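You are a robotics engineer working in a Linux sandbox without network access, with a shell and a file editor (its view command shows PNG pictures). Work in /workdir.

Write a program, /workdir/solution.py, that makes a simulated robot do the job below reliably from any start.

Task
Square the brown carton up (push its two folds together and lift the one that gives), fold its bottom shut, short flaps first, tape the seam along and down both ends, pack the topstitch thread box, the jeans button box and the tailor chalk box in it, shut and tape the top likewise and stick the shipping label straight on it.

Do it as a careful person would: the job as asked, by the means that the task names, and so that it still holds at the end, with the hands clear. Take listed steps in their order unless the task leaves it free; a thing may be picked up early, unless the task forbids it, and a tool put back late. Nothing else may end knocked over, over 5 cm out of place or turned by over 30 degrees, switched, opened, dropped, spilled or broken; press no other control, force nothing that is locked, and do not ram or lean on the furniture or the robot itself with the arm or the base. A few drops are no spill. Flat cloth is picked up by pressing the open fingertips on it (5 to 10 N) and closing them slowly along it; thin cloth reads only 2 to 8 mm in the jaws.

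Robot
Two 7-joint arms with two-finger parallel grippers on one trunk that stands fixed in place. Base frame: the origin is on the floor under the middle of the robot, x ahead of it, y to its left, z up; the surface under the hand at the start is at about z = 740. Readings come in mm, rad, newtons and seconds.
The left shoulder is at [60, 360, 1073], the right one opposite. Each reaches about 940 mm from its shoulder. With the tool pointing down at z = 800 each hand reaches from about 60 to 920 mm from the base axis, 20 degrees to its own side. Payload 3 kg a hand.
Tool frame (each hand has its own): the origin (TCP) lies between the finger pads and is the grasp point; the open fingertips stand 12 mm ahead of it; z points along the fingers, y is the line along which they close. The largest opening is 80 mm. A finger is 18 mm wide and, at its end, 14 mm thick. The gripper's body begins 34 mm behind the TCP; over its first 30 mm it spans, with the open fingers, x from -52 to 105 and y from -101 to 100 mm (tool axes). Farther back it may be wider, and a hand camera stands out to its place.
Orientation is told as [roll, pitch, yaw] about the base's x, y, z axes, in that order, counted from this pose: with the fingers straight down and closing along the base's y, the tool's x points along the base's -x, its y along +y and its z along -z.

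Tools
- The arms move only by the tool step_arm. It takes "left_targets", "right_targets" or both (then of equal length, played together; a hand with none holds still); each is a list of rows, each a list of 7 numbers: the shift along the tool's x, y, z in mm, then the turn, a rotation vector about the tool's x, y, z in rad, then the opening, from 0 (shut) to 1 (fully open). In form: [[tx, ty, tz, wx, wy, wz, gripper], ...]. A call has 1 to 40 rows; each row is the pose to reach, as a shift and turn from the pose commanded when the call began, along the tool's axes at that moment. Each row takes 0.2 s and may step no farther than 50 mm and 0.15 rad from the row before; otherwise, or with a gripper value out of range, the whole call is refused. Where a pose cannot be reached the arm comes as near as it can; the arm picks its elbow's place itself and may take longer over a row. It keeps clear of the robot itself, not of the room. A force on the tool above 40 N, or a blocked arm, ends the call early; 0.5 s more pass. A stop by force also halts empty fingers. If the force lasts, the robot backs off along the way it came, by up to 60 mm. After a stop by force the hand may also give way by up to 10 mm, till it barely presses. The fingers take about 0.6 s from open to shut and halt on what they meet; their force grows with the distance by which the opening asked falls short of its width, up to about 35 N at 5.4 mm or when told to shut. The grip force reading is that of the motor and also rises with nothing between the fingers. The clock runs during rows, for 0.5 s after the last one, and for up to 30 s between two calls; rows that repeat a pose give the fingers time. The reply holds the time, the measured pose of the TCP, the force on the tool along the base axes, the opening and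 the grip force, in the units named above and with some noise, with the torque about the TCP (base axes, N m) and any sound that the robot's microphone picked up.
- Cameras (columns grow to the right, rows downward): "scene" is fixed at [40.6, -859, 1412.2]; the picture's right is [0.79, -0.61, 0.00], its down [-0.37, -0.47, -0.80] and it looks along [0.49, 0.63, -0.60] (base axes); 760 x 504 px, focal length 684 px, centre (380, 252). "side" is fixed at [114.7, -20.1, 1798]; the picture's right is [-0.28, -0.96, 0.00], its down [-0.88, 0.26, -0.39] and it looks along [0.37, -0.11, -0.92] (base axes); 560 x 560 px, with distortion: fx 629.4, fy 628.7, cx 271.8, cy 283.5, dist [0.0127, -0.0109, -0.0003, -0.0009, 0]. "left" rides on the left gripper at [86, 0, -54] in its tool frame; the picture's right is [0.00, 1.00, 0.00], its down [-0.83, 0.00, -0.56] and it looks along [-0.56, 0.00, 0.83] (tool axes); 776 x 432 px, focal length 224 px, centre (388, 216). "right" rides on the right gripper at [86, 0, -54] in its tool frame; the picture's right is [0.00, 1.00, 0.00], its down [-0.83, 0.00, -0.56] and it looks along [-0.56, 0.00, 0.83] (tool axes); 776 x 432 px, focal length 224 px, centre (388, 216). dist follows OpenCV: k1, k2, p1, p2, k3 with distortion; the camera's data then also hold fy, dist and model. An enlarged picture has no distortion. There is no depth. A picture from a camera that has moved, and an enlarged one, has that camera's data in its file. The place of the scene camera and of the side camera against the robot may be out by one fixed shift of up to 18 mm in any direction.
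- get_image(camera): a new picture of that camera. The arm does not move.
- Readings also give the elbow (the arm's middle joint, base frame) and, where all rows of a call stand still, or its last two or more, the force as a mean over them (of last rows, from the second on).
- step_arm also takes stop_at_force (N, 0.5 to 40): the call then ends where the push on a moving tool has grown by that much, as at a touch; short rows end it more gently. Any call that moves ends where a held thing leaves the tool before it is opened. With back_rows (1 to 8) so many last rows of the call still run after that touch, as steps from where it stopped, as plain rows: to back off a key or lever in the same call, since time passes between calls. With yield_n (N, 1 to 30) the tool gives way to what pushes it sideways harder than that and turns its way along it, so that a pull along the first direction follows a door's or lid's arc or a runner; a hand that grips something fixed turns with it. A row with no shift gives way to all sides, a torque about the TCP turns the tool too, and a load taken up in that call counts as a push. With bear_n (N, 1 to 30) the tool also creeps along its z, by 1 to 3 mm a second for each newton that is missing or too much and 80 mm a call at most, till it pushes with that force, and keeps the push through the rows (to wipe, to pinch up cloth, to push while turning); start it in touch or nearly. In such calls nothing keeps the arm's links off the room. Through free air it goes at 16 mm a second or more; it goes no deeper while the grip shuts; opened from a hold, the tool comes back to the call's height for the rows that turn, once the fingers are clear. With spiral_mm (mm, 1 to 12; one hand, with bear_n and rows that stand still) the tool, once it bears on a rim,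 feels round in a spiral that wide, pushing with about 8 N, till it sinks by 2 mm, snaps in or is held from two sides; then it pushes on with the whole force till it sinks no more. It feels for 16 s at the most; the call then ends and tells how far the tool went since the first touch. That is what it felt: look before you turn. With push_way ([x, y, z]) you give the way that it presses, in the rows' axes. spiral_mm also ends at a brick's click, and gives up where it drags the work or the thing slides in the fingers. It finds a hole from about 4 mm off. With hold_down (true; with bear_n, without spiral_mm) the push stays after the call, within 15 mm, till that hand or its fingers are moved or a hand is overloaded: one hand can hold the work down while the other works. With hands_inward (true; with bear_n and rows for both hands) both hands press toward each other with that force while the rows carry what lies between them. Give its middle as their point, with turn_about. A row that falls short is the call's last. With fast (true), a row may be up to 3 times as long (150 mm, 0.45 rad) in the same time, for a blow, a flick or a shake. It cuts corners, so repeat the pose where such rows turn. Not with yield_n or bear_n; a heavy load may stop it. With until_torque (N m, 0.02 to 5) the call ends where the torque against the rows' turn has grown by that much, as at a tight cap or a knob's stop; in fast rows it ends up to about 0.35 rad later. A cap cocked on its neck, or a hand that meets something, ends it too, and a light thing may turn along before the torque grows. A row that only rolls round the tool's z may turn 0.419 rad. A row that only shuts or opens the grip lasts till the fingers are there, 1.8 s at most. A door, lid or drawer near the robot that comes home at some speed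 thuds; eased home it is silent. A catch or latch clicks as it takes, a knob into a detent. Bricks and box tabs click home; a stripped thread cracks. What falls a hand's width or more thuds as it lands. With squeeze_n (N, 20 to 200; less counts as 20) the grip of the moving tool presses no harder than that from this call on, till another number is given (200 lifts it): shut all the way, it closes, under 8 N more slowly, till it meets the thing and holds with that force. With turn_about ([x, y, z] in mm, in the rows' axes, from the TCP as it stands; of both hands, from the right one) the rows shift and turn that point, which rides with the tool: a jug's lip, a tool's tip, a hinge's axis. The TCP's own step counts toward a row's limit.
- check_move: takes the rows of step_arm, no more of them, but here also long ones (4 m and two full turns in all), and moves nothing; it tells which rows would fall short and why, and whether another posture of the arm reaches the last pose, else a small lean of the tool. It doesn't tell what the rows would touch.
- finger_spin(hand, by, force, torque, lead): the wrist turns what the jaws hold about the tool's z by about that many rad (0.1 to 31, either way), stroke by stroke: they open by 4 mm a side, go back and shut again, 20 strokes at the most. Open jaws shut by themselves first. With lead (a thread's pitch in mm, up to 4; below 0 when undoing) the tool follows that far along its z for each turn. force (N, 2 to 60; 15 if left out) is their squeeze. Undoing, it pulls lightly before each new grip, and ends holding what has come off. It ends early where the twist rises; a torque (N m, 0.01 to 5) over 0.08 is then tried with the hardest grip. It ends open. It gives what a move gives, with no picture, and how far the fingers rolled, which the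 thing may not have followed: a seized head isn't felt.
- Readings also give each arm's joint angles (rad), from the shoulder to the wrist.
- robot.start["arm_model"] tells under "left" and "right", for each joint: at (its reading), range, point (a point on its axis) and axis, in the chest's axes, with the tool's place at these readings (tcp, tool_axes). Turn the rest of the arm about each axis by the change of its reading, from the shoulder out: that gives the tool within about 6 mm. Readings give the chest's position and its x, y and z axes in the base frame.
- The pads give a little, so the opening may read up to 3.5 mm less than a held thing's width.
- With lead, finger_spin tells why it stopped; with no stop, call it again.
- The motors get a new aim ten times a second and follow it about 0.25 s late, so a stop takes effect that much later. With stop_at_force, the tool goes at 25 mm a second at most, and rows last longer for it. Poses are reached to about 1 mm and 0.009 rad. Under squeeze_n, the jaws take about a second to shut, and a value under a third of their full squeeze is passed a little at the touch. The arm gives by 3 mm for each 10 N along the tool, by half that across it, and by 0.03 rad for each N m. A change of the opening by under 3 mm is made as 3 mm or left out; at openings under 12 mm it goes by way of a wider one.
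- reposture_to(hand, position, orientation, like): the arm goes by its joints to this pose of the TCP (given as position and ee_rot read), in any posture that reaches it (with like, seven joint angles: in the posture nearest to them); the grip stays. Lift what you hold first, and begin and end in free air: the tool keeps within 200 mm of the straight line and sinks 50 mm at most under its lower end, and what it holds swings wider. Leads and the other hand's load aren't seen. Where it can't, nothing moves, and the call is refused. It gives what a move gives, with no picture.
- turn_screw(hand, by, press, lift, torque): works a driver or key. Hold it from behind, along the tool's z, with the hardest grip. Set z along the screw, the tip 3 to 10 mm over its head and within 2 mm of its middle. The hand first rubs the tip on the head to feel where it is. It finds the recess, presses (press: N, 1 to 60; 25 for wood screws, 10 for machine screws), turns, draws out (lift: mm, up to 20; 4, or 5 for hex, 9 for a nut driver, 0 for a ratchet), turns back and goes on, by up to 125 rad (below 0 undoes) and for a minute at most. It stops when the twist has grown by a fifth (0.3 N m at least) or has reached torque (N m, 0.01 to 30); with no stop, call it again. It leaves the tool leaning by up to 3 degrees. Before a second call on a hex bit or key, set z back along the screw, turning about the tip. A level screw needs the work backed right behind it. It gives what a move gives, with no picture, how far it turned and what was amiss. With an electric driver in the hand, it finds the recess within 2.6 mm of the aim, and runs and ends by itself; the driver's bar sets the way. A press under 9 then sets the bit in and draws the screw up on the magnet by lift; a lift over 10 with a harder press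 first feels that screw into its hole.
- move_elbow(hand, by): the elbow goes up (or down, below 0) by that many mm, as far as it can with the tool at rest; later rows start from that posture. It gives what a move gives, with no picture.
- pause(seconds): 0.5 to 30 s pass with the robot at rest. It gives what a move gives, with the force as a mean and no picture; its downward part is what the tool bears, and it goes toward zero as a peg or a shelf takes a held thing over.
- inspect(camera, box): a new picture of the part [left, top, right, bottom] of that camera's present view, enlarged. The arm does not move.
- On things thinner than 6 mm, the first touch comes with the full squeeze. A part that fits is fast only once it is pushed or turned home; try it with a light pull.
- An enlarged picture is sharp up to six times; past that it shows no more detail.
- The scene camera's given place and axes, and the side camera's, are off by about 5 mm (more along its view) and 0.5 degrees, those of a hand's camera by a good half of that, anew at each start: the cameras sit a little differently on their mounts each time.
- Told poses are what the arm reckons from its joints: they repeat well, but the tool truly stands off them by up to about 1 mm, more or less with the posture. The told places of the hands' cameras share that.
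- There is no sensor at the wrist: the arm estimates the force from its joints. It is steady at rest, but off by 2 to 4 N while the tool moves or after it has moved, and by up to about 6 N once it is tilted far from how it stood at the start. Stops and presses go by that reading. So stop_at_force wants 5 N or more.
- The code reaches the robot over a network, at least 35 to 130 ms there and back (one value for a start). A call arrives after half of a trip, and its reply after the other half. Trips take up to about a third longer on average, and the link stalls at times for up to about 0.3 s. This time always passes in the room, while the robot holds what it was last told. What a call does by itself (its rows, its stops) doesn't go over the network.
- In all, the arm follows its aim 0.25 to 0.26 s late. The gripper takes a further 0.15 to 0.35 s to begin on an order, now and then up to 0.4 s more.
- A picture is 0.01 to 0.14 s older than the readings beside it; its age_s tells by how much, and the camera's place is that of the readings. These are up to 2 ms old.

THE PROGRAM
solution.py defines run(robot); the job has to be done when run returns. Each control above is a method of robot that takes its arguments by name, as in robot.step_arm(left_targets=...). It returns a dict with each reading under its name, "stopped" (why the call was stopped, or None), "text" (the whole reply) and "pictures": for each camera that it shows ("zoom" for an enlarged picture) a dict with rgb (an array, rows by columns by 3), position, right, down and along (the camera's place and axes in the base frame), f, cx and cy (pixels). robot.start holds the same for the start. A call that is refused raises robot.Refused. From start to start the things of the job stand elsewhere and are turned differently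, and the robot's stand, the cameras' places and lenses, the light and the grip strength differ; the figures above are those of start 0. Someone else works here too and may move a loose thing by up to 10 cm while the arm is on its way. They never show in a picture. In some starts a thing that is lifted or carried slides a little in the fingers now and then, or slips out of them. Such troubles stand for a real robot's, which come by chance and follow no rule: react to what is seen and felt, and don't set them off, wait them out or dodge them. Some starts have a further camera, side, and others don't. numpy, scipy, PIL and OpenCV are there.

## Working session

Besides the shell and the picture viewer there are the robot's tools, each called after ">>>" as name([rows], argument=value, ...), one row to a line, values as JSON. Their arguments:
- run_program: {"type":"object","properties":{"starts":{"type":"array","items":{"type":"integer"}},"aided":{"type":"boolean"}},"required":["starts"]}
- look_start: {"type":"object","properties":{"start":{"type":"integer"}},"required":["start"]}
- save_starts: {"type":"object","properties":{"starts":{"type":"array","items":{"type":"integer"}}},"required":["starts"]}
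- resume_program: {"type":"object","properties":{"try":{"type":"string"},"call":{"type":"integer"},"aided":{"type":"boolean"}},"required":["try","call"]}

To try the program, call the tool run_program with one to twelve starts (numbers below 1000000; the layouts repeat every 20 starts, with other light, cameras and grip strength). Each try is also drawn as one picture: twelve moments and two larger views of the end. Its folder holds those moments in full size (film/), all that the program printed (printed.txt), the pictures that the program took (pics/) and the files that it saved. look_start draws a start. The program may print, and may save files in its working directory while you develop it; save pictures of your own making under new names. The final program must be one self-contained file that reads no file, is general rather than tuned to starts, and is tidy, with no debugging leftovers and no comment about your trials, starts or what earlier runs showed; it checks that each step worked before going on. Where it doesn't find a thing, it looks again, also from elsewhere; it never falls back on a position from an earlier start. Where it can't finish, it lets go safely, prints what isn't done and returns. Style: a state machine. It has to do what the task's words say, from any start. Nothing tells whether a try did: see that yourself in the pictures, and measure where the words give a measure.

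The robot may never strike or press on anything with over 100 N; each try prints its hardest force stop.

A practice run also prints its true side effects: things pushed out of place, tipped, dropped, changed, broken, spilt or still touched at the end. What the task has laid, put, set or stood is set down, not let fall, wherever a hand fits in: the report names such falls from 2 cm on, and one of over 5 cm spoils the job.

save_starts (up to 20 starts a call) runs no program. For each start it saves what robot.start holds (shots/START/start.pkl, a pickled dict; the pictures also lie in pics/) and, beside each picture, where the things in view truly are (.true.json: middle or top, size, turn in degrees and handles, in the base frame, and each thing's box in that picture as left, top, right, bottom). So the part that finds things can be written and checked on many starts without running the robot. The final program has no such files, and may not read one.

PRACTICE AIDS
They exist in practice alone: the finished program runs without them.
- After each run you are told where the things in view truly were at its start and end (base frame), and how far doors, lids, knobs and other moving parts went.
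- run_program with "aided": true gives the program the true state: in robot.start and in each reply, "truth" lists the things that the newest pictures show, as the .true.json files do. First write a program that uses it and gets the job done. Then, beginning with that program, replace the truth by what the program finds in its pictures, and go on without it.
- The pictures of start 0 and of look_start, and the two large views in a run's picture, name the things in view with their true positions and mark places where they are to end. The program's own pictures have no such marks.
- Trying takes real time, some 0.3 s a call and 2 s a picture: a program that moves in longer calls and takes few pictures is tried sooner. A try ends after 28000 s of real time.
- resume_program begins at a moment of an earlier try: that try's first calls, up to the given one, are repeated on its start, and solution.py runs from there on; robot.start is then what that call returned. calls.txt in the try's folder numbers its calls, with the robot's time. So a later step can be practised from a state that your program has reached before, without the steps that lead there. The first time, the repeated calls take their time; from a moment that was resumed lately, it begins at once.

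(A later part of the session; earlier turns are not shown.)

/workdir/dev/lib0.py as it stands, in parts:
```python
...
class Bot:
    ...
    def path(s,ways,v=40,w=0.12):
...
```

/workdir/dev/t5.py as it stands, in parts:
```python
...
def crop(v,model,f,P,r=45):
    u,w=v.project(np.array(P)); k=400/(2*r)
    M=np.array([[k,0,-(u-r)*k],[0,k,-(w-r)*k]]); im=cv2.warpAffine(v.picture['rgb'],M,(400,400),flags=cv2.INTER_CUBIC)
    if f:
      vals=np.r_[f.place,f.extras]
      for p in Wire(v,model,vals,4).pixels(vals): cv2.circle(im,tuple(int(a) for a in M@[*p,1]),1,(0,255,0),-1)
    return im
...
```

>>> run_program(starts=[121,122,123,124,125,126,127,129,134,136])

```text
start 121: the program ran to its end; ended at 1137 s after 512 calls; force stops 0; side effects: none; picture: runs/102_start121/film.png
truly, at the start (base frame, mm): brown carton middle [440.0, -229.0, 742.0], turned -103.0 degrees; topstitch thread box middle [494.0, 25.0, 757.0], turned -117.0 degrees; brown carton inside top [396.0, -220.0, 818.0], turned -103.0 degrees; jeans button box middle [375.0, -14.0, 755.0], turned -141.0 degrees; tailor chalk box middle [469.0, 181.0, 752.0], turned -109.0 degrees; shipping label middle [612.0, 140.0, 815.0], turned -117.0 degrees; label feeder middle [635.0, 128.0, 777.0], turned -117.0 degrees; brown carton back top flap middle [494.0, -395.0, 751.0], turned to 0.0 degrees (shut 90.0, open 0.0); brown carton back wall middle [407.0, -376.0, 751.0], turned to 178.0 degrees (shut 90.0, open 0.0); brown carton front top flap middle [526.0, -249.0, 742.0], turned to 0.0 degrees (shut 90.0, open 0.0); brown carton left top flap middle [530.0, -214.0, 748.0], turned to 0.0 degrees (shut 90.0, open 0.0); brown carton back bottom flap middle [320.0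, -356.0, 751.0], turned to 0.0 degrees (shut 90.0, open 0.0); brown carton left wall middle [447.0, -195.0, 748.0], turned to 2.0 degrees (shut 90.0, open 0.0); brown carton front bottom flap middle [353.0, -210.0, 742.0], turned to 0.0 degrees (shut 90.0, open 0.0); red tape gun middle [545.0, -615.0, 769.0], turned 30.0 degrees; brown carton left bottom flap middle [364.0, -177.0, 748.0], turned to 0.0 degrees (shut 90.0, open 0.0)
truly, at the end (base frame, mm): brown carton middle [508.0, -359.0, 792.0], turned -160.0 degrees; topstitch thread box middle [480.0, -288.0, 760.0], turned 111.0 degrees; brown carton inside top [481.0, -287.0, 748.0], turned -160.0 degrees; jeans button box middle [481.0, -293.0, 816.0], turned 111.0 degrees; tailor chalk box middle [481.0, -294.0, 789.0], turned 111.0 degrees; shipping label middle [500.0, -240.0, 845.0], turned -69.0 degrees; red tape gun middle [544.0, -613.0, 769.0], turned 30.0 degrees; brown carton front top flap middle [495.0, -324.0, 843.0], turned to 90.4 degrees (shut 90.0, open 0.0); brown carton right top flap middle [409.0, -313.0, 835.0], turned to 96.8 degrees (shut 90.0, open 0.0); label feeder middle [635.0, 128.0, 777.0], turned -117.0 degrees; brown carton right wall middle [374.0, -327.0, 792.0], turned to 87.7 degrees (shut 90.0, open 0.0)
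truly, parts that move: brown carton back top flap turns from 90 (shut) to 0 (open) degrees: 0 at the start, -73.9 to 90.5 on the way, 90.5 at the end; brown carton back wall turns from 90 (shut) to 0 (open) degrees: 178 at the start, 45 to 178 on the way, 92.3 at the end; brown carton front top flap turns from 90 (shut) to 0 (open) degrees: 0 at the start, -72.7 to 90.5 on the way, 90.4 at the end; brown carton left top flap turns from 90 (shut) to 0 (open) degrees: 0 at the start, 0 to 160.4 on the way, 94.2 at the end; brown carton back bottom flap turns from 90 (shut) to 0 (open) degrees: 0 at the start, -2.1 to 90.5 on the way, 90 at the end; brown carton left wall turns from 90 (shut) to 0 (open) degrees: 2 at the start, 2 to 135 on the way, 87.7 at the end; brown carton front bottom flap turns from 90 (shut) to 0 (open) degrees: 0 at the start, 0 to 90.5 on the way, 90 at the end; brown carton left bottom flap turns from 90 (shut) to 0 (open) degrees: 0 at the start, 0 to 161.2 on the way, 91.3 at the end
tape: what the hand held slipped out
The job is done.

start 122: the program ran to its end; ended at 1207 s after 553 calls; force stops 0; side effects: none; picture: runs/102_start122/film.png
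truly, at the start (base frame, mm): brown carton middle [460.0, -181.0, 742.0], turned -90.0 degrees; topstitch thread box middle [519.0, -17.0, 757.0], turned 168.0 degrees; brown carton inside top [416.0, -181.0, 818.0], turned -90.0 degrees; jeans button box middle [390.0, -15.0, 755.0], turned -4.0 degrees; tailor chalk box middle [554.0, 108.0, 752.0], turned -10.0 degrees; shipping label middle [645.0, 30.0, 815.0], turned -90.0 degrees; brown carton back wall middle [459.0, -331.0, 751.0], turned to 178.0 degrees (shut 90.0, open 0.0); brown carton back top flap middle [548.0, -332.0, 751.0], turned to 0.0 degrees (shut 90.0, open 0.0); brown carton back bottom flap middle [370.0, -330.0, 751.0], turned to 0.0 degrees (shut 90.0, open 0.0); label feeder middle [671.0, 30.0, 777.0], turned -90.0 degrees; brown carton left wall middle [460.0, -146.0, 748.0], turned to 2.0 degrees (shut 90.0, open 0.0); brown carton front top flap middle [549.0, -182.0, 742.0], turned to 0.0 degrees (shut 90.0, open 0.0); brown carton front bottom flap middle [371.0, -180.0, 742.0], turned to 0.0 degrees (shut 90.0, open 0.0); brown carton left top flap middle [545.0, -147.0, 748.0], turned to 0.0 degrees (shut 90.0, open 0.0); brown carton left bottom flap middle [375.0, -145.0, 748.0], turned to 0.0 degrees (shut 90.0, open 0.0); red tape gun middle [519.0, -621.0, 769.0], turned 10.0 degrees
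truly, at the end (base frame, mm): brown carton middle [508.0, -357.0, 792.0], turned -159.0 degrees; topstitch thread box middle [483.0, -292.0, 761.0], turned 112.0 degrees; brown carton inside top [481.0, -285.0, 748.0], turned -159.0 degrees; jeans button box middle [480.0, -298.0, 817.0], turned -69.0 degrees; tailor chalk box middle [481.0, -293.0, 790.0], turned -69.0 degrees; shipping label middle [501.0, -239.0, 845.0], turned -69.0 degrees; red tape gun middle [520.0, -618.0, 769.0], turned 10.0 degrees; brown carton front top flap middle [495.0, -321.0, 843.0], turned to 90.4 degrees (shut 90.0, open 0.0); brown carton right top flap middle [408.0, -311.0, 834.0], turned to 97.7 degrees (shut 90.0, open 0.0); brown carton right wall middle [373.0, -326.0, 792.0], turned to 87.4 degrees (shut 90.0, open 0.0)
truly, parts that move: brown carton back wall turns from 90 (shut) to 0 (open) degrees: 178 at the start, 45.1 to 178 on the way, 92.6 at the end; brown carton back top flap turns from 90 (shut) to 0 (open) degrees: 0 at the start, -74.5 to 90.5 on the way, 90.5 at the end; brown carton back bottom flap turns from 90 (shut) to 0 (open) degrees: 0 at the start, -2.1 to 90.5 on the way, 90 at the end; brown carton left wall turns from 90 (shut) to 0 (open) degrees: 2 at the start, 2 to 134.9 on the way, 87.4 at the end; brown carton front top flap turns from 90 (shut) to 0 (open) degrees: 0 at the start, -74 to 90.5 on the way, 90.4 at the end; brown carton front bottom flap turns from 90 (shut) to 0 (open) degrees: 0 at the start, 0 to 90.5 on the way, 90 at the end; brown carton left top flap turns from 90 (shut) to 0 (open) degrees: 0 at the start, 0 to 164.2 on the way, 96.2 at the end; brown carton left bottom flap turns from 90 (shut) to 0 (open) degrees: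 0 at the start, 0 to 164 on the way, 92.5 at the end
pack: what the hand held slipped out
return_gun: what the hand held slipped out
The job is done.

start 123: the program ran to its end; ended at 1195 s after 561 calls; force stops 0; side effects: none; picture: runs/102_start123/film.png
truly, at the start (base frame, mm): brown carton middle [480.0, -55.0, 742.0], turned -90.0 degrees; topstitch thread box middle [483.0, 117.0, 757.0], turned -94.0 degrees; brown carton inside top [435.0, -55.0, 818.0], turned -90.0 degrees; jeans button box middle [332.0, 104.0, 755.0], turned -104.0 degrees; tailor chalk box middle [342.0, 305.0, 752.0], turned -58.0 degrees; shipping label middle [645.0, 180.0, 815.0], turned -90.0 degrees; brown carton back top flap middle [569.0, -205.0, 751.0], turned to 0.0 degrees (shut 90.0, open 0.0); brown carton right top flap middle [565.0, -240.0, 744.0], turned to -0.0 degrees (shut 90.0, open 0.0); brown carton back wall middle [480.0, -205.0, 751.0], turned to 178.0 degrees (shut 90.0, open 0.0); brown carton right wall middle [480.0, -240.0, 744.0], turned to 2.0 degrees (shut 90.0, open 0.0); brown carton front top flap middle [569.0, -55.0, 742.0], turned to 0.0 degrees (shut 90.0, open 0.0); brown carton left top flap middle [565.0, -20.0, 748.0], turned to 0.0 degrees (shut 90.0, open 0.0); brown carton back bottom flap middle [391.0, -205.0, 751.0], turned to 0.0 degrees (shut 90.0, open 0.0); brown carton right bottom flap middle [395.0, -240.0, 744.0], turned to -0.0 degrees (shut 90.0, open 0.0); brown carton left wall middle [480.0, -20.0, 748.0], turned to 2.0 degrees (shut 90.0, open 0.0); brown carton front bottom flap middle [391.0, -55.0, 742.0], turned to 0.0 degrees (shut 90.0, open 0.0)
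truly, at the end (base frame, mm): brown carton middle [520.0, -348.0, 792.0], turned -160.0 degrees; topstitch thread box middle [491.0, -279.0, 761.0], turned 110.0 degrees; brown carton inside top [493.0, -276.0, 748.0], turned -160.0 degrees; jeans button box middle [488.0, -278.0, 816.0], turned 110.0 degrees; tailor chalk box middle [491.0, -277.0, 789.0], turned 110.0 degrees; shipping label middle [502.0, -235.0, 845.0], turned -70.0 degrees; brown carton front top flap middle [506.0, -312.0, 843.0], turned to 90.4 degrees (shut 90.0, open 0.0); brown carton right top flap middle [420.0, -301.0, 833.0], turned to 98.7 degrees (shut 90.0, open 0.0); red tape gun middle [521.0, -470.0, 769.0], turned 10.0 degrees; brown carton back top flap middle [474.0, -241.0, 843.0], turned to 90.5 degrees (shut 90.0, open 0.0); brown carton right wall middle [385.0, -315.0, 792.0], turned to 87.8 degrees (shut 90.0, open 0.0); brown carton left top flap middle [560.0, -252.0, 836.0], turned to 95.0 degrees (shut 90.0, open 0.0); brown carton front bottom flap middle [506.0, -312.0, 742.0], turned to 90.0 degrees (shut 90.0, open 0.0); brown carton left wall middle [595.0, -238.0, 792.0], turned to 87.8 degrees (shut 90.0, open 0.0); brown carton back wall middle [461.0, -206.0, 792.0], turned to 92.2 degrees (shut 90.0, open 0.0); brown carton left bottom flap middle [560.0, -252.0, 747.0], turned to 92.6 degrees (shut 90.0, open 0.0)
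truly, parts that move: brown carton back top flap turns from 90 (shut) to 0 (open) degrees: 0 at the start, -74.9 to 90.6 on the way, 90.5 at the end; brown carton right top flap turns from 90 (shut) to 0 (open) degrees: -0 at the start, -0 to 167.7 on the way, 98.7 at the end; brown carton back wall turns from 90 (shut) to 0 (open) degrees: 178 at the start, 45.1 to 178 on the way, 92.2 at the end; brown carton right wall turns from 90 (shut) to 0 (open) degrees: 2 at the start, 2 to 134.9 on the way, 87.8 at the end; brown carton front top flap turns from 90 (shut) to 0 (open) degrees: 0 at the start, -73.9 to 90.5 on the way, 90.4 at the end; brown carton left top flap turns from 90 (shut) to 0 (open) degrees: 0 at the start, 0 to 162 on the way, 95 at the end; brown carton back bottom flap turns from 90 (shut) to 0 (open) degrees: 0 at the start, -2.1 to 90.5 on the way, 90 at the end; brown carton right bottom flap turns from 90 (shut) to 0 (open) degrees: -0 at the start, -0 to 164.6 on the way, 93.7 at the end
tape: what the hand held slipped out
tape: what the hand held slipped out
press_label: a pose was out of reach
letting go: a pose was out of reach
The job is done.

start 124: the program ran to its end; ended at 989 s after 445 calls; force stops 0; side effects: none; picture: runs/102_start124/film.png
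truly, at the start (base frame, mm): brown carton middle [579.0, -286.0, 742.0], turned -61.0 degrees; topstitch thread box middle [588.0, 53.0, 757.0], turned 92.0 degrees; brown carton inside top [540.0, -308.0, 818.0], turned -61.0 degrees; jeans button box middle [459.0, -42.0, 755.0], turned 141.0 degrees; tailor chalk box middle [472.0, 129.0, 752.0], turned -99.0 degrees; shipping label middle [722.0, -48.0, 815.0], turned -63.0 degrees; brown carton back bottom flap middle [574.0, -461.0, 751.0], turned to 0.0 degrees (shut 90.0, open 0.0); label feeder middle [745.0, -36.0, 777.0], turned -63.0 degrees; brown carton back wall middle [652.0, -418.0, 751.0], turned to 178.0 degrees (shut 90.0, open 0.0); brown carton front bottom flap middle [502.0, -329.0, 742.0], turned to 0.1 degrees (shut 90.0, open 0.0); brown carton left bottom flap middle [488.0, -297.0, 748.0], turned to 0.0 degrees (shut 90.0, open 0.0); brown carton left wall middle [562.0, -256.0, 748.0], turned to 2.0 degrees (shut 90.0, open 0.0); brown carton back top flap middle [730.0, -374.0, 751.0], turned to -0.1 degrees (shut 90.0, open 0.0); brown carton front top flap middle [657.0, -243.0, 742.0], turned to 0.0 degrees (shut 90.0, open 0.0); brown carton left top flap middle [637.0, -214.0, 748.0], turned to 0.0 degrees (shut 90.0, open 0.0); red tape gun middle [625.0, -628.0, 769.0], turned 22.0 degrees
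truly, at the end (base frame, mm): brown carton middle [514.0, -353.0, 792.0], turned -156.0 degrees; topstitch thread box middle [478.0, -286.0, 760.0], turned -66.0 degrees; brown carton inside top [483.0, -283.0, 748.0], turned -156.0 degrees; jeans button box middle [476.0, -284.0, 816.0], turned 115.0 degrees; tailor chalk box middle [479.0, -287.0, 789.0], turned 114.0 degrees; shipping label middle [497.0, -230.0, 845.0], turned -64.0 degrees; red tape gun middle [624.0, -628.0, 769.0], turned 22.0 degrees; brown carton front top flap middle [498.0, -318.0, 843.0], turned to 90.4 degrees (shut 90.0, open 0.0); brown carton right top flap middle [412.0, -313.0, 834.0], turned to 97.2 degrees (shut 90.0, open 0.0)
truly, parts that move: brown carton back bottom flap turns from 90 (shut) to 0 (open) degrees: 0 at the start, -2 to 90.5 on the way, 90 at the end; brown carton back wall turns from 90 (shut) to 0 (open) degrees: 178 at the start, 45 to 178 on the way, 92.5 at the end; brown carton front bottom flap turns from 90 (shut) to 0 (open) degrees: 0.1 at the start, 0.1 to 90.4 on the way, 90 at the end; brown carton left bottom flap turns from 90 (shut) to 0 (open) degrees: 0 at the start, 0 to 161.5 on the way, 91.3 at the end; brown carton left wall turns from 90 (shut) to 0 (open) degrees: 2 at the start, 2 to 135 on the way, 87.5 at the end; brown carton back top flap turns from 90 (shut) to 0 (open) degrees: -0.1 at the start, -74.6 to 90.5 on the way, 90.5 at the end; brown carton front top flap turns from 90 (shut) to 0 (open) degrees: 0 at the start, -73.6 to 90.5 on the way, 90.4 at the end; brown carton left top flap turns from 90 (shut) to 0 (open) degrees: 0 at the start, 0 to 163.4 on the way, 95.9 at the end
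The job is done.

start 125: the program ran to its end; ended at 1008 s after 460 calls; force stops 0; side effects: none; picture: runs/102_start125/film.png
truly, at the start (base frame, mm): brown carton middle [434.0, -121.0, 742.0], turned -110.0 degrees; topstitch thread box middle [316.0, 88.0, 757.0], turned 5.0 degrees; brown carton inside top [392.0, -106.0, 818.0], turned -110.0 degrees; jeans button box middle [504.0, 209.0, 755.0], turned -3.0 degrees; tailor chalk box middle [340.0, 180.0, 752.0], turned -8.0 degrees; shipping label middle [512.0, 93.0, 815.0], turned -80.0 degrees; brown carton back top flap middle [466.0, -293.0, 751.0], turned to 0.0 degrees (shut 90.0, open 0.0); brown carton right top flap middle [450.0, -324.0, 744.0], turned to -0.0 degrees (shut 90.0, open 0.0); brown carton back wall middle [382.0, -262.0, 751.0], turned to 178.0 degrees (shut 90.0, open 0.0); label feeder middle [537.0, 98.0, 777.0], turned -80.0 degrees; brown carton front top flap middle [518.0, -152.0, 742.0], turned to 0.0 degrees (shut 90.0, open 0.0); brown carton right wall middle [370.0, -295.0, 744.0], turned to 2.0 degrees (shut 90.0, open 0.0); brown carton left top flap middle [526.0, -118.0, 748.0], turned to 0.0 degrees (shut 90.0, open 0.0); brown carton left wall middle [446.0, -89.0, 748.0], turned to 2.0 degrees (shut 90.0, open 0.0); brown carton back bottom flap middle [299.0, -231.0, 751.0], turned to 0.0 degrees (shut 90.0, open 0.0); carton leaflet middle [798.0, -293.0, 873.0], turned -96.0 degrees
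truly, at the end (base frame, mm): brown carton middle [509.0, -361.0, 792.0], turned -161.0 degrees; topstitch thread box middle [483.0, -290.0, 760.0], turned -70.0 degrees; brown carton inside top [484.0, -289.0, 748.0], turned -161.0 degrees; jeans button box middle [480.0, -291.0, 816.0], turned -70.0 degrees; tailor chalk box middle [482.0, -291.0, 789.0], turned -70.0 degrees; shipping label middle [499.0, -247.0, 845.0], turned -72.0 degrees; red tape gun middle [525.0, -598.0, 769.0], turned 3.0 degrees; brown carton front top flap middle [497.0, -325.0, 843.0], turned to 90.4 degrees (shut 90.0, open 0.0); brown carton right top flap middle [411.0, -313.0, 835.0], turned to 95.6 degrees (shut 90.0, open 0.0); brown carton right wall middle [375.0, -327.0, 792.0], turned to 87.5 degrees (shut 90.0, open 0.0); label feeder middle [537.0, 98.0, 777.0], turned -80.0 degrees; brown carton back top flap middle [465.0, -255.0, 843.0], turned to 90.4 degrees (shut 90.0, open 0.0); brown carton left top flap middle [551.0, -267.0, 836.0], turned to 95.3 degrees (shut 90.0, open 0.0); brown carton front bottom flap middle [497.0, -325.0, 742.0], turned to 90.0 degrees (shut 90.0, open 0.0)
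truly, parts that move: brown carton back top flap turns from 90 (shut) to 0 (open) degrees: 0 at the start, -75.1 to 90.5 on the way, 90.4 at the end; brown carton right top flap turns from 90 (shut) to 0 (open) degrees: -0 at the start, -0.2 to 162.6 on the way, 95.6 at the end; brown carton back wall turns from 90 (shut) to 0 (open) degrees: 178 at the start, 45 to 178 on the way, 92.5 at the end; brown carton front top flap turns from 90 (shut) to 0 (open) degrees: 0 at the start, -72.7 to 90.5 on the way, 90.4 at the end; brown carton right wall turns from 90 (shut) to 0 (open) degrees: 2 at the start, 2 to 135 on the way, 87.5 at the end; brown carton left top flap turns from 90 (shut) to 0 (open) degrees: 0 at the start, 0 to 162.9 on the way, 95.3 at the end; brown carton left wall turns from 90 (shut) to 0 (open) degrees: 2 at the start, 2 to 135 on the way, 87.5 at the end; brown carton back bottom flap turns from 90 (shut) to 0 (open) degrees: 0 at the start, -2.1 to 90.5 on the way, 90 at the end
The job is done.

start 126: the program ran to its end; ended at 1154 s after 553 calls; force stops 1, the hardest at 40 N; side effects: none; picture: runs/102_start126/film.png
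truly, at the start (base frame, mm): brown carton middle [429.0, -121.0, 742.0], turned -84.0 degrees; topstitch thread box middle [499.0, 205.0, 757.0], turned 114.0 degrees; brown carton inside top [384.0, -125.0, 818.0], turned -84.0 degrees; jeans button box middle [325.0, 55.0, 755.0], turned -26.0 degrees; tailor chalk box middle [364.0, 217.0, 752.0], turned 80.0 degrees; shipping label middle [650.0, 109.0, 815.0], turned -86.0 degrees; carton leaflet middle [818.0, -275.0, 873.0], turned -91.0 degrees; brown carton back top flap middle [533.0, -260.0, 751.0], turned to 0.0 degrees (shut 90.0, open 0.0); brown carton right top flap middle [533.0, -295.0, 744.0], turned to -0.0 degrees (shut 90.0, open 0.0); label feeder middle [675.0, 111.0, 777.0], turned -86.0 degrees; brown carton back wall middle [445.0, -270.0, 751.0], turned to 178.0 degrees (shut 90.0, open 0.0); brown carton right wall middle [449.0, -305.0, 744.0], turned to 2.0 degrees (shut 90.0, open 0.0); brown carton front top flap middle [517.0, -111.0, 742.0], turned to 0.0 degrees (shut 90.0, open 0.0); red tape gun middle [483.0, -515.0, 769.0], turned -12.0 degrees; brown carton left top flap middle [509.0, -77.0, 748.0], turned to 0.0 degrees (shut 90.0, open 0.0); brown carton back bottom flap middle [357.0, -279.0, 751.0], turned to 0.0 degrees (shut 90.0, open 0.0)
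truly, at the end (base frame, mm): brown carton middle [510.0, -361.0, 792.0], turned -159.0 degrees; brown carton inside top [482.0, -290.0, 748.0], turned -159.0 degrees; jeans button box middle [479.0, -295.0, 816.0], turned 111.0 degrees; tailor chalk box middle [480.0, -294.0, 789.0], turned -69.0 degrees; shipping label middle [498.0, -243.0, 845.0], turned -69.0 degrees; brown carton front top flap middle [496.0, -326.0, 843.0], turned to 90.4 degrees (shut 90.0, open 0.0); brown carton right top flap middle [409.0, -316.0, 835.0], turned to 96.6 degrees (shut 90.0, open 0.0); red tape gun middle [485.0, -514.0, 769.0], turned -11.0 degrees; brown carton right wall middle [375.0, -331.0, 792.0], turned to 87.5 degrees (shut 90.0, open 0.0); brown carton back top flap middle [462.0, -256.0, 843.0], turned to 90.5 degrees (shut 90.0, open 0.0); brown carton left top flap middle [548.0, -266.0, 836.0], turned to 94.8 degrees (shut 90.0, open 0.0); brown carton front bottom flap middle [496.0, -326.0, 742.0], turned to 90.0 degrees (shut 90.0, open 0.0); brown carton back wall middle [448.0, -220.0, 792.0], turned to 92.5 degrees (shut 90.0, open 0.0); brown carton left wall middle [583.0, -250.0, 792.0], turned to 87.5 degrees (shut 90.0, open 0.0); brown carton back bottom flap middle [462.0, -256.0, 742.0], turned to 90.0 degrees (shut 90.0, open 0.0); brown carton left bottom flap middle [548.0, -266.0, 746.0], turned to 90.8 degrees (shut 90.0, open 0.0)
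truly, parts that move: brown carton back top flap turns from 90 (shut) to 0 (open) degrees: 0 at the start, -74.2 to 90.5 on the way, 90.5 at the end; brown carton right top flap turns from 90 (shut) to 0 (open) degrees: -0 at the start, -0.1 to 164.2 on the way, 96.6 at the end; brown carton back wall turns from 90 (shut) to 0 (open) degrees: 178 at the start, 45.1 to 178 on the way, 92.5 at the end; brown carton right wall turns from 90 (shut) to 0 (open) degrees: 2 at the start, 2 to 134.9 on the way, 87.5 at the end; brown carton front top flap turns from 90 (shut) to 0 (open) degrees: 0 at the start, -73.4 to 90.5 on the way, 90.4 at the end; brown carton left top flap turns from 90 (shut) to 0 (open) degrees: 0 at the start, 0 to 161.8 on the way, 94.8 at the end; brown carton back bottom flap turns from 90 (shut) to 0 (open) degrees: 0 at the start, -2.1 to 90.5 on the way, 90 at the end; brown carton right bottom flap turns from 90 (shut) to 0 (open) degrees: -0 at the start, -0 to 164 on the way, 93.3 at the end
pack: what the hand held slipped out
tape: what the hand held slipped out
label: the arm was stopped
return_gun: what the hand held slipped out
The job is done.

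start 127: the program ran to its end; ended at 1010 s after 440 calls; force stops 0; side effects: none; picture: runs/102_start127/film.png
truly, at the start (base frame, mm): brown carton middle [485.0, -200.0, 742.0], turned -90.0 degrees; topstitch thread box middle [515.0, 164.0, 757.0], turned 78.0 degrees; brown carton inside top [440.0, -200.0, 818.0], turned -90.0 degrees; jeans button box middle [348.0, -5.0, 755.0], turned -48.0 degrees; tailor chalk box middle [327.0, 236.0, 752.0], turned 91.0 degrees; shipping label middle [595.0, 80.0, 815.0], turned -90.0 degrees; label feeder middle [621.0, 80.0, 777.0], turned -90.0 degrees; brown carton back top flap middle [573.0, -350.0, 751.0], turned to 0.0 degrees (shut 90.0, open 0.0); brown carton back wall middle [485.0, -350.0, 751.0], turned to 178.0 degrees (shut 90.0, open 0.0); brown carton right top flap middle [569.0, -385.0, 744.0], turned to -0.0 degrees (shut 90.0, open 0.0); brown carton right wall middle [484.0, -385.0, 744.0], turned to 2.0 degrees (shut 90.0, open 0.0); brown carton back bottom flap middle [396.0, -350.0, 751.0], turned to 0.0 degrees (shut 90.0, open 0.0); brown carton right bottom flap middle [400.0, -385.0, 744.0], turned to -0.0 degrees (shut 90.0, open 0.0); brown carton front top flap middle [574.0, -200.0, 742.0], turned to 0.0 degrees (shut 90.0, open 0.0); red tape gun middle [469.0, -571.0, 769.0], turned 10.0 degrees; brown carton left top flap middle [570.0, -165.0, 748.0], turned to 0.0 degrees (shut 90.0, open 0.0)
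truly, at the end (base frame, mm): brown carton middle [512.0, -359.0, 792.0], turned -159.0 degrees; topstitch thread box middle [485.0, -299.0, 760.0], turned 111.0 degrees; brown carton inside top [484.0, -288.0, 748.0], turned -159.0 degrees; jeans button box middle [475.0, -292.0, 816.0], turned 111.0 degrees; tailor chalk box middle [478.0, -291.0, 789.0], turned -69.0 degrees; shipping label middle [502.0, -243.0, 845.0], turned -69.0 degrees; red tape gun middle [470.0, -570.0, 769.0], turned 10.0 degrees; brown carton front top flap middle [498.0, -324.0, 843.0], turned to 90.4 degrees (shut 90.0, open 0.0); brown carton right top flap middle [412.0, -315.0, 834.0], turned to 98.3 degrees (shut 90.0, open 0.0); brown carton right wall middle [377.0, -330.0, 792.0], turned to 87.5 degrees (shut 90.0, open 0.0); brown carton back top flap middle [464.0, -254.0, 843.0], turned to 90.5 degrees (shut 90.0, open 0.0); brown carton left top flap middle [550.0, -263.0, 835.0], turned to 95.9 degrees (shut 90.0, open 0.0); brown carton front bottom flap middle [498.0, -324.0, 742.0], turned to 90.0 degrees (shut 90.0, open 0.0)
truly, parts that move: brown carton back top flap turns from 90 (shut) to 0 (open) degrees: 0 at the start, -74.4 to 90.5 on the way, 90.5 at the end; brown carton back wall turns from 90 (shut) to 0 (open) degrees: 178 at the start, 45 to 178 on the way, 92.5 at the end; brown carton right top flap turns from 90 (shut) to 0 (open) degrees: -0 at the start, -0 to 166.7 on the way, 98.3 at the end; brown carton right wall turns from 90 (shut) to 0 (open) degrees: 2 at the start, 2 to 135 on the way, 87.5 at the end; brown carton back bottom flap turns from 90 (shut) to 0 (open) degrees: 0 at the start, -2.1 to 90.5 on the way, 90 at the end; brown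 carton right bottom flap turns from 90 (shut) to 0 (open) degrees: -0 at the start, -0 to 162.4 on the way, 92.3 at the end; brown carton front top flap turns from 90 (shut) to 0 (open) degrees: 0 at the start, -73.7 to 90.5 on the way, 90.4 at the end; brown carton left top flap turns from 90 (shut) to 0 (open) degrees: 0 at the start, 0 to 163.3 on the way, 95.9 at the end
The job is done.

start 129: the program ran to its end; ended at 1030 s after 464 calls; force stops 0; side effects: none; picture: runs/102_start129/film.png
truly, at the start (base frame, mm): brown carton middle [517.0, -285.0, 742.0], turned -104.0 degrees; topstitch thread box middle [574.0, -51.0, 757.0], turned -120.0 degrees; brown carton inside top [474.0, -274.0, 818.0], turned -104.0 degrees; jeans button box middle [569.0, 154.0, 755.0], turned 174.0 degrees; tailor chalk box middle [427.0, -60.0, 752.0], turned 35.0 degrees; shipping label middle [684.0, 29.0, 815.0], turned -81.0 degrees; brown carton back top flap middle [568.0, -452.0, 751.0], turned to 0.0 degrees (shut 90.0, open 0.0); brown carton back wall middle [481.0, -430.0, 751.0], turned to 178.0 degrees (shut 90.0, open 0.0); brown carton back bottom flap middle [395.0, -409.0, 751.0], turned to 0.0 degrees (shut 90.0, open 0.0); brown carton front top flap middle [604.0, -306.0, 742.0], turned to 0.0 degrees (shut 90.0, open 0.0); brown carton left top flap middle [608.0, -271.0, 748.0], turned to 0.0 degrees (shut 90.0, open 0.0); red tape gun middle [550.0, -661.0, 769.0], turned 24.0 degrees; brown carton left wall middle [526.0, -251.0, 748.0], turned to 2.0 degrees (shut 90.0, open 0.0); brown carton front bottom flap middle [431.0, -263.0, 742.0], turned to 0.0 degrees (shut 90.0, open 0.0); brown carton left bottom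 flap middle [443.0, -230.0, 748.0], turned to 0.0 degrees (shut 90.0, open 0.0); carton leaflet middle [913.0, -362.0, 873.0], turned -85.0 degrees
truly, at the end (base frame, mm): brown carton middle [513.0, -357.0, 792.0], turned -157.0 degrees; topstitch thread box middle [480.0, -285.0, 761.0], turned -70.0 degrees; brown carton inside top [482.0, -286.0, 748.0], turned -157.0 degrees; jeans button box middle [475.0, -289.0, 816.0], turned 111.0 degrees; tailor chalk box middle [481.0, -288.0, 789.0], turned 110.0 degrees; shipping label middle [496.0, -243.0, 845.0], turned -67.0 degrees; red tape gun middle [550.0, -659.0, 769.0], turned 24.0 degrees; brown carton front top flap middle [497.0, -322.0, 843.0], turned to 90.5 degrees (shut 90.0, open 0.0)
truly, parts that move: brown carton back top flap turns from 90 (shut) to 0 (open) degrees: 0 at the start, -74.2 to 90.5 on the way, 90.5 at the end; brown carton back wall turns from 90 (shut) to 0 (open) degrees: 178 at the start, 45 to 178 on the way, 92.2 at the end; brown carton back bottom flap turns from 90 (shut) to 0 (open) degrees: 0 at the start, -2 to 90.5 on the way, 90 at the end; brown carton front top flap turns from 90 (shut) to 0 (open) degrees: 0 at the start, -73.6 to 90.5 on the way, 90.5 at the end; brown carton left top flap turns from 90 (shut) to 0 (open) degrees: 0 at the start, 0 to 164.2 on the way, 96.2 at the end; brown carton left wall turns from 90 (shut) to 0 (open) degrees: 2 at the start, 2 to 135 on the way, 87.8 at the end; brown carton front bottom flap turns from 90 (shut) to 0 (open) degrees: 0 at the start, 0 to 90.5 on the way, 90 at the end; brown carton left bottom flap turns from 90 (shut) to 0 (open) degrees: 0 at the start, 0 to 164.3 on the way, 92.8 at the end
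pack: the fingers missed the jeans button box
The job is done.

start 134: the program ran to its end; ended at 961 s after 444 calls; force stops 0; side effects: none; picture: runs/102_start134/film.png
truly, at the start (base frame, mm): brown carton middle [561.0, -190.0, 742.0], turned -69.0 degrees; topstitch thread box middle [540.0, 276.0, 757.0], turned 171.0 degrees; brown carton inside top [519.0, -206.0, 818.0], turned -69.0 degrees; jeans button box middle [565.0, 9.0, 755.0], turned 25.0 degrees; tailor chalk box middle [595.0, 120.0, 752.0], turned -63.0 degrees; shipping label middle [806.0, 13.0, 815.0], turned -99.0 degrees; brown carton left wall middle [549.0, -158.0, 748.0], turned to 2.0 degrees (shut 90.0, open 0.0); brown carton front bottom flap middle [478.0, -222.0, 742.0], turned to 0.0 degrees (shut 90.0, open 0.0); brown carton left bottom flap middle [469.0, -188.0, 748.0], turned to 0.0 degrees (shut 90.0, open 0.0); brown carton back wall middle [614.0, -331.0, 751.0], turned to 178.0 degrees (shut 90.0, open 0.0); brown carton back bottom flap middle [531.0, -362.0, 751.0], turned to 0.0 degrees (shut 90.0, open 0.0); brown carton left top flap middle [628.0, -127.0, 748.0], turned to 0.0 degrees (shut 90.0, open 0.0); brown carton right wall middle [627.0, -364.0, 744.0], turned to 2.0 degrees (shut 90.0, open 0.0); brown carton right bottom flap middle [547.0, -393.0, 744.0], turned to -0.0 degrees (shut 90.0, open 0.0); brown carton front top flap middle [644.0, -159.0, 742.0], turned to 0.0 degrees (shut 90.0, open 0.0); brown carton back top flap middle [697.0, -299.0, 751.0], turned to 0.0 degrees (shut 90.0, open 0.0)
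truly, at the end (base frame, mm): brown carton middle [548.0, -348.0, 792.0], turned -154.0 degrees; brown carton inside top [514.0, -279.0, 748.0], turned -154.0 degrees; jeans button box middle [510.0, -278.0, 816.0], turned -64.0 degrees; tailor chalk box middle [512.0, -280.0, 789.0], turned 115.0 degrees; shipping label middle [524.0, -236.0, 845.0], turned -64.0 degrees; red tape gun middle [685.0, -534.0, 769.0], turned 5.0 degrees; brown carton front top flap middle [531.0, -314.0, 843.0], turned to 90.4 degrees (shut 90.0, open 0.0); brown carton left top flap middle [579.0, -249.0, 836.0], turned to 95.3 degrees (shut 90.0, open 0.0); brown carton right top flap middle [445.0, -312.0, 834.0], turned to 97.4 degrees (shut 90.0, open 0.0); brown carton back top flap middle [493.0, -246.0, 843.0], turned to 90.5 degrees (shut 90.0, open 0.0); brown carton front bottom flap middle [531.0, -314.0, 742.0], turned to 90.0 degrees (shut 90.0, open 0.0); brown carton right wall middle [411.0, -329.0, 792.0], turned to 88.0 degrees (shut 90.0, open 0.0); brown carton left wall middle [612.0, -231.0, 792.0], turned to 88.0 degrees (shut 90.0, open 0.0); brown carton left bottom flap middle [579.0, -249.0, 746.0], turned to 91.1 degrees (shut 90.0, open 0.0)
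truly, parts that move: brown carton left wall turns from 90 (shut) to 0 (open) degrees: 2 at the start, 2 to 135 on the way, 88 at the end; brown carton front bottom flap turns from 90 (shut) to 0 (open) degrees: 0 at the start, 0 to 90.5 on the way, 90 at the end; brown carton left bottom flap turns from 90 (shut) to 0 (open) degrees: 0 at the start, 0 to 160.7 on the way, 91.1 at the end; brown carton back wall turns from 90 (shut) to 0 (open) degrees: 178 at the start, 45 to 178 on the way, 92 at the end; brown carton back bottom flap turns from 90 (shut) to 0 (open) degrees: 0 at the start, -2 to 90.5 on the way, 90 at the end; brown carton left top flap turns from 90 (shut) to 0 (open) degrees: 0 at the start, 0 to 162.4 on the way, 95.3 at the end; brown carton right wall turns from 90 (shut) to 0 (open) degrees: 2 at the start, 2 to 135 on the way, 88 at the end; brown carton right bottom flap turns from 90 (shut) to 0 (open) degrees: -0 at the start, -0 to 162.2 on the way, 92.4 at the end
The job is done.

start 136: the program ran to its end; ended at 1004 s after 461 calls; force stops 0; side effects: none; picture: runs/102_start136/film.png
truly, at the start (base frame, mm): brown carton middle [471.0, -160.0, 742.0], turned -63.0 degrees; topstitch thread box middle [575.0, 241.0, 757.0], turned 43.0 degrees; brown carton inside top [431.0, -181.0, 818.0], turned -63.0 degrees; jeans button box middle [406.0, 77.0, 755.0], turned -1.0 degrees; tailor chalk box middle [422.0, 252.0, 752.0], turned 95.0 degrees; shipping label middle [711.0, 111.0, 815.0], turned -84.0 degrees; brown carton back wall middle [538.0, -294.0, 751.0], turned to 178.0 degrees (shut 90.0, open 0.0); brown carton back bottom flap middle [459.0, -334.0, 751.0], turned to 0.0 degrees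 (shut 90.0, open 0.0); label feeder middle [736.0, 114.0, 777.0], turned -84.0 degrees; brown carton back top flap middle [617.0, -254.0, 751.0], turned to 0.0 degrees (shut 90.0, open 0.0); brown carton left wall middle [455.0, -129.0, 748.0], turned to 2.0 degrees (shut 90.0, open 0.0); brown carton front bottom flap middle [391.0, -200.0, 742.0], turned to 0.0 degrees (shut 90.0, open 0.0); brown carton left bottom flap middle [379.0, -167.0, 748.0], turned to 0.0 degrees (shut 90.0, open 0.0); brown carton front top flap middle [550.0, -120.0, 742.0], turned to 0.0 degrees (shut 90.0, open 0.0); brown carton left top flap middle [531.0, -91.0, 748.0], turned to 0.0 degrees (shut 90.0, open 0.0); red tape gun middle [603.0, -482.0, 769.0], turned 21.0 degrees
truly, at the end (base frame, mm): brown carton middle [505.0, -364.0, 792.0], turned -160.0 degrees; jeans button box middle [473.0, -291.0, 816.0], turned -70.0 degrees; tailor chalk box middle [476.0, -293.0, 789.0], turned -70.0 degrees; shipping label middle [499.0, -246.0, 845.0], turned -69.0 degrees; brown carton front top flap middle [492.0, -328.0, 843.0], turned to 90.4 degrees (shut 90.0, open 0.0); red tape gun middle [603.0, -480.0, 769.0], turned 21.0 degrees; brown carton left top flap middle [545.0, -268.0, 835.0], turned to 95.8 degrees (shut 90.0, open 0.0); brown carton right top flap middle [406.0, -317.0, 834.0], turned to 97.4 degrees (shut 90.0, open 0.0); brown carton back top flap middle [459.0, -258.0, 843.0], turned to 90.5 degrees (shut 90.0, open 0.0); brown carton left wall middle [580.0, -254.0, 792.0], turned to 87.4 degrees (shut 90.0, open 0.0); brown carton right wall middle [371.0, -332.0, 792.0], turned to 87.4 degrees (shut 90.0, open 0.0); brown carton front bottom flap middle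 [492.0, -328.0, 742.0], turned to 90.0 degrees (shut 90.0, open 0.0); brown carton left bottom flap middle [545.0, -268.0, 747.0], turned to 92.6 degrees (shut 90.0, open 0.0); brown carton back wall middle [446.0, -222.0, 792.0], turned to 92.6 degrees (shut 90.0, open 0.0); brown carton back bottom flap middle [459.0, -258.0, 742.0], turned to 90.0 degrees (shut 90.0, open 0.0)
truly, parts that move: brown carton back wall turns from 90 (shut) to 0 (open) degrees: 178 at the start, 45.1 to 178 on the way, 92.6 at the end; brown carton back bottom flap turns from 90 (shut) to 0 (open) degrees: 0 at the start, -2.1 to 90.4 on the way, 90 at the end; brown carton back top flap turns from 90 (shut) to 0 (open) degrees: 0 at the start, -74.3 to 90.5 on the way, 90.5 at the end; brown carton left wall turns from 90 (shut) to 0 (open) degrees: 2 at the start, 2 to 134.9 on the way, 87.4 at the end; brown carton front bottom flap turns from 90 (shut) to 0 (open) degrees: 0 at the start, 0 to 90.5 on the way, 90 at the end; brown carton left bottom flap turns from 90 (shut) to 0 (open) degrees: 0 at the start, 0 to 162.9 on the way, 92.6 at the end; brown carton front top flap turns from 90 (shut) to 0 (open) degrees: 0 at the start, -74.2 to 90.5 on the way, 90.4 at the end; brown carton left top flap turns from 90 (shut) to 0 (open) degrees: 0 at the start, 0 to 163.6 on the way, 95.8 at the end
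pack: what the hand held slipped out
The job is done.
```

```bash
cd /workdir; cmp solution.py final_101.py && cmp solution.py runs/102_start121/solution.py && echo same; python3 dev/proof.py 102
python3 - <<'E'
import glob,os,json,numpy as np
from PIL import Image,ImageDraw
D=sorted(glob.glob('/workdir/runs/102_start*')); W,H=220,160
im=Image.new('RGB',(W*6,H*len(D)))
for r,d in enumerate(D):
    F=[f for f in sorted(glob.glob(d+'/pics/*_left.png'))[1:] if json.load(open(f[:-3]+'json'))['position'][1]<-180]
    for c,f in enumerate(F[:6]):
        p=Image.open(f).convert('RGB').crop((250,60,526,260)); p.thumbnail((W,H)); im.paste(p,(c*W,r*H))
        ImageDraw.Draw(im).text((c*W+2,r*H+2),d[-3:]+' '+os.path.basename(f)[:3],fill=(0,255,0))
im.save('/workdir/v/b.png')
E
```

```text
same
```

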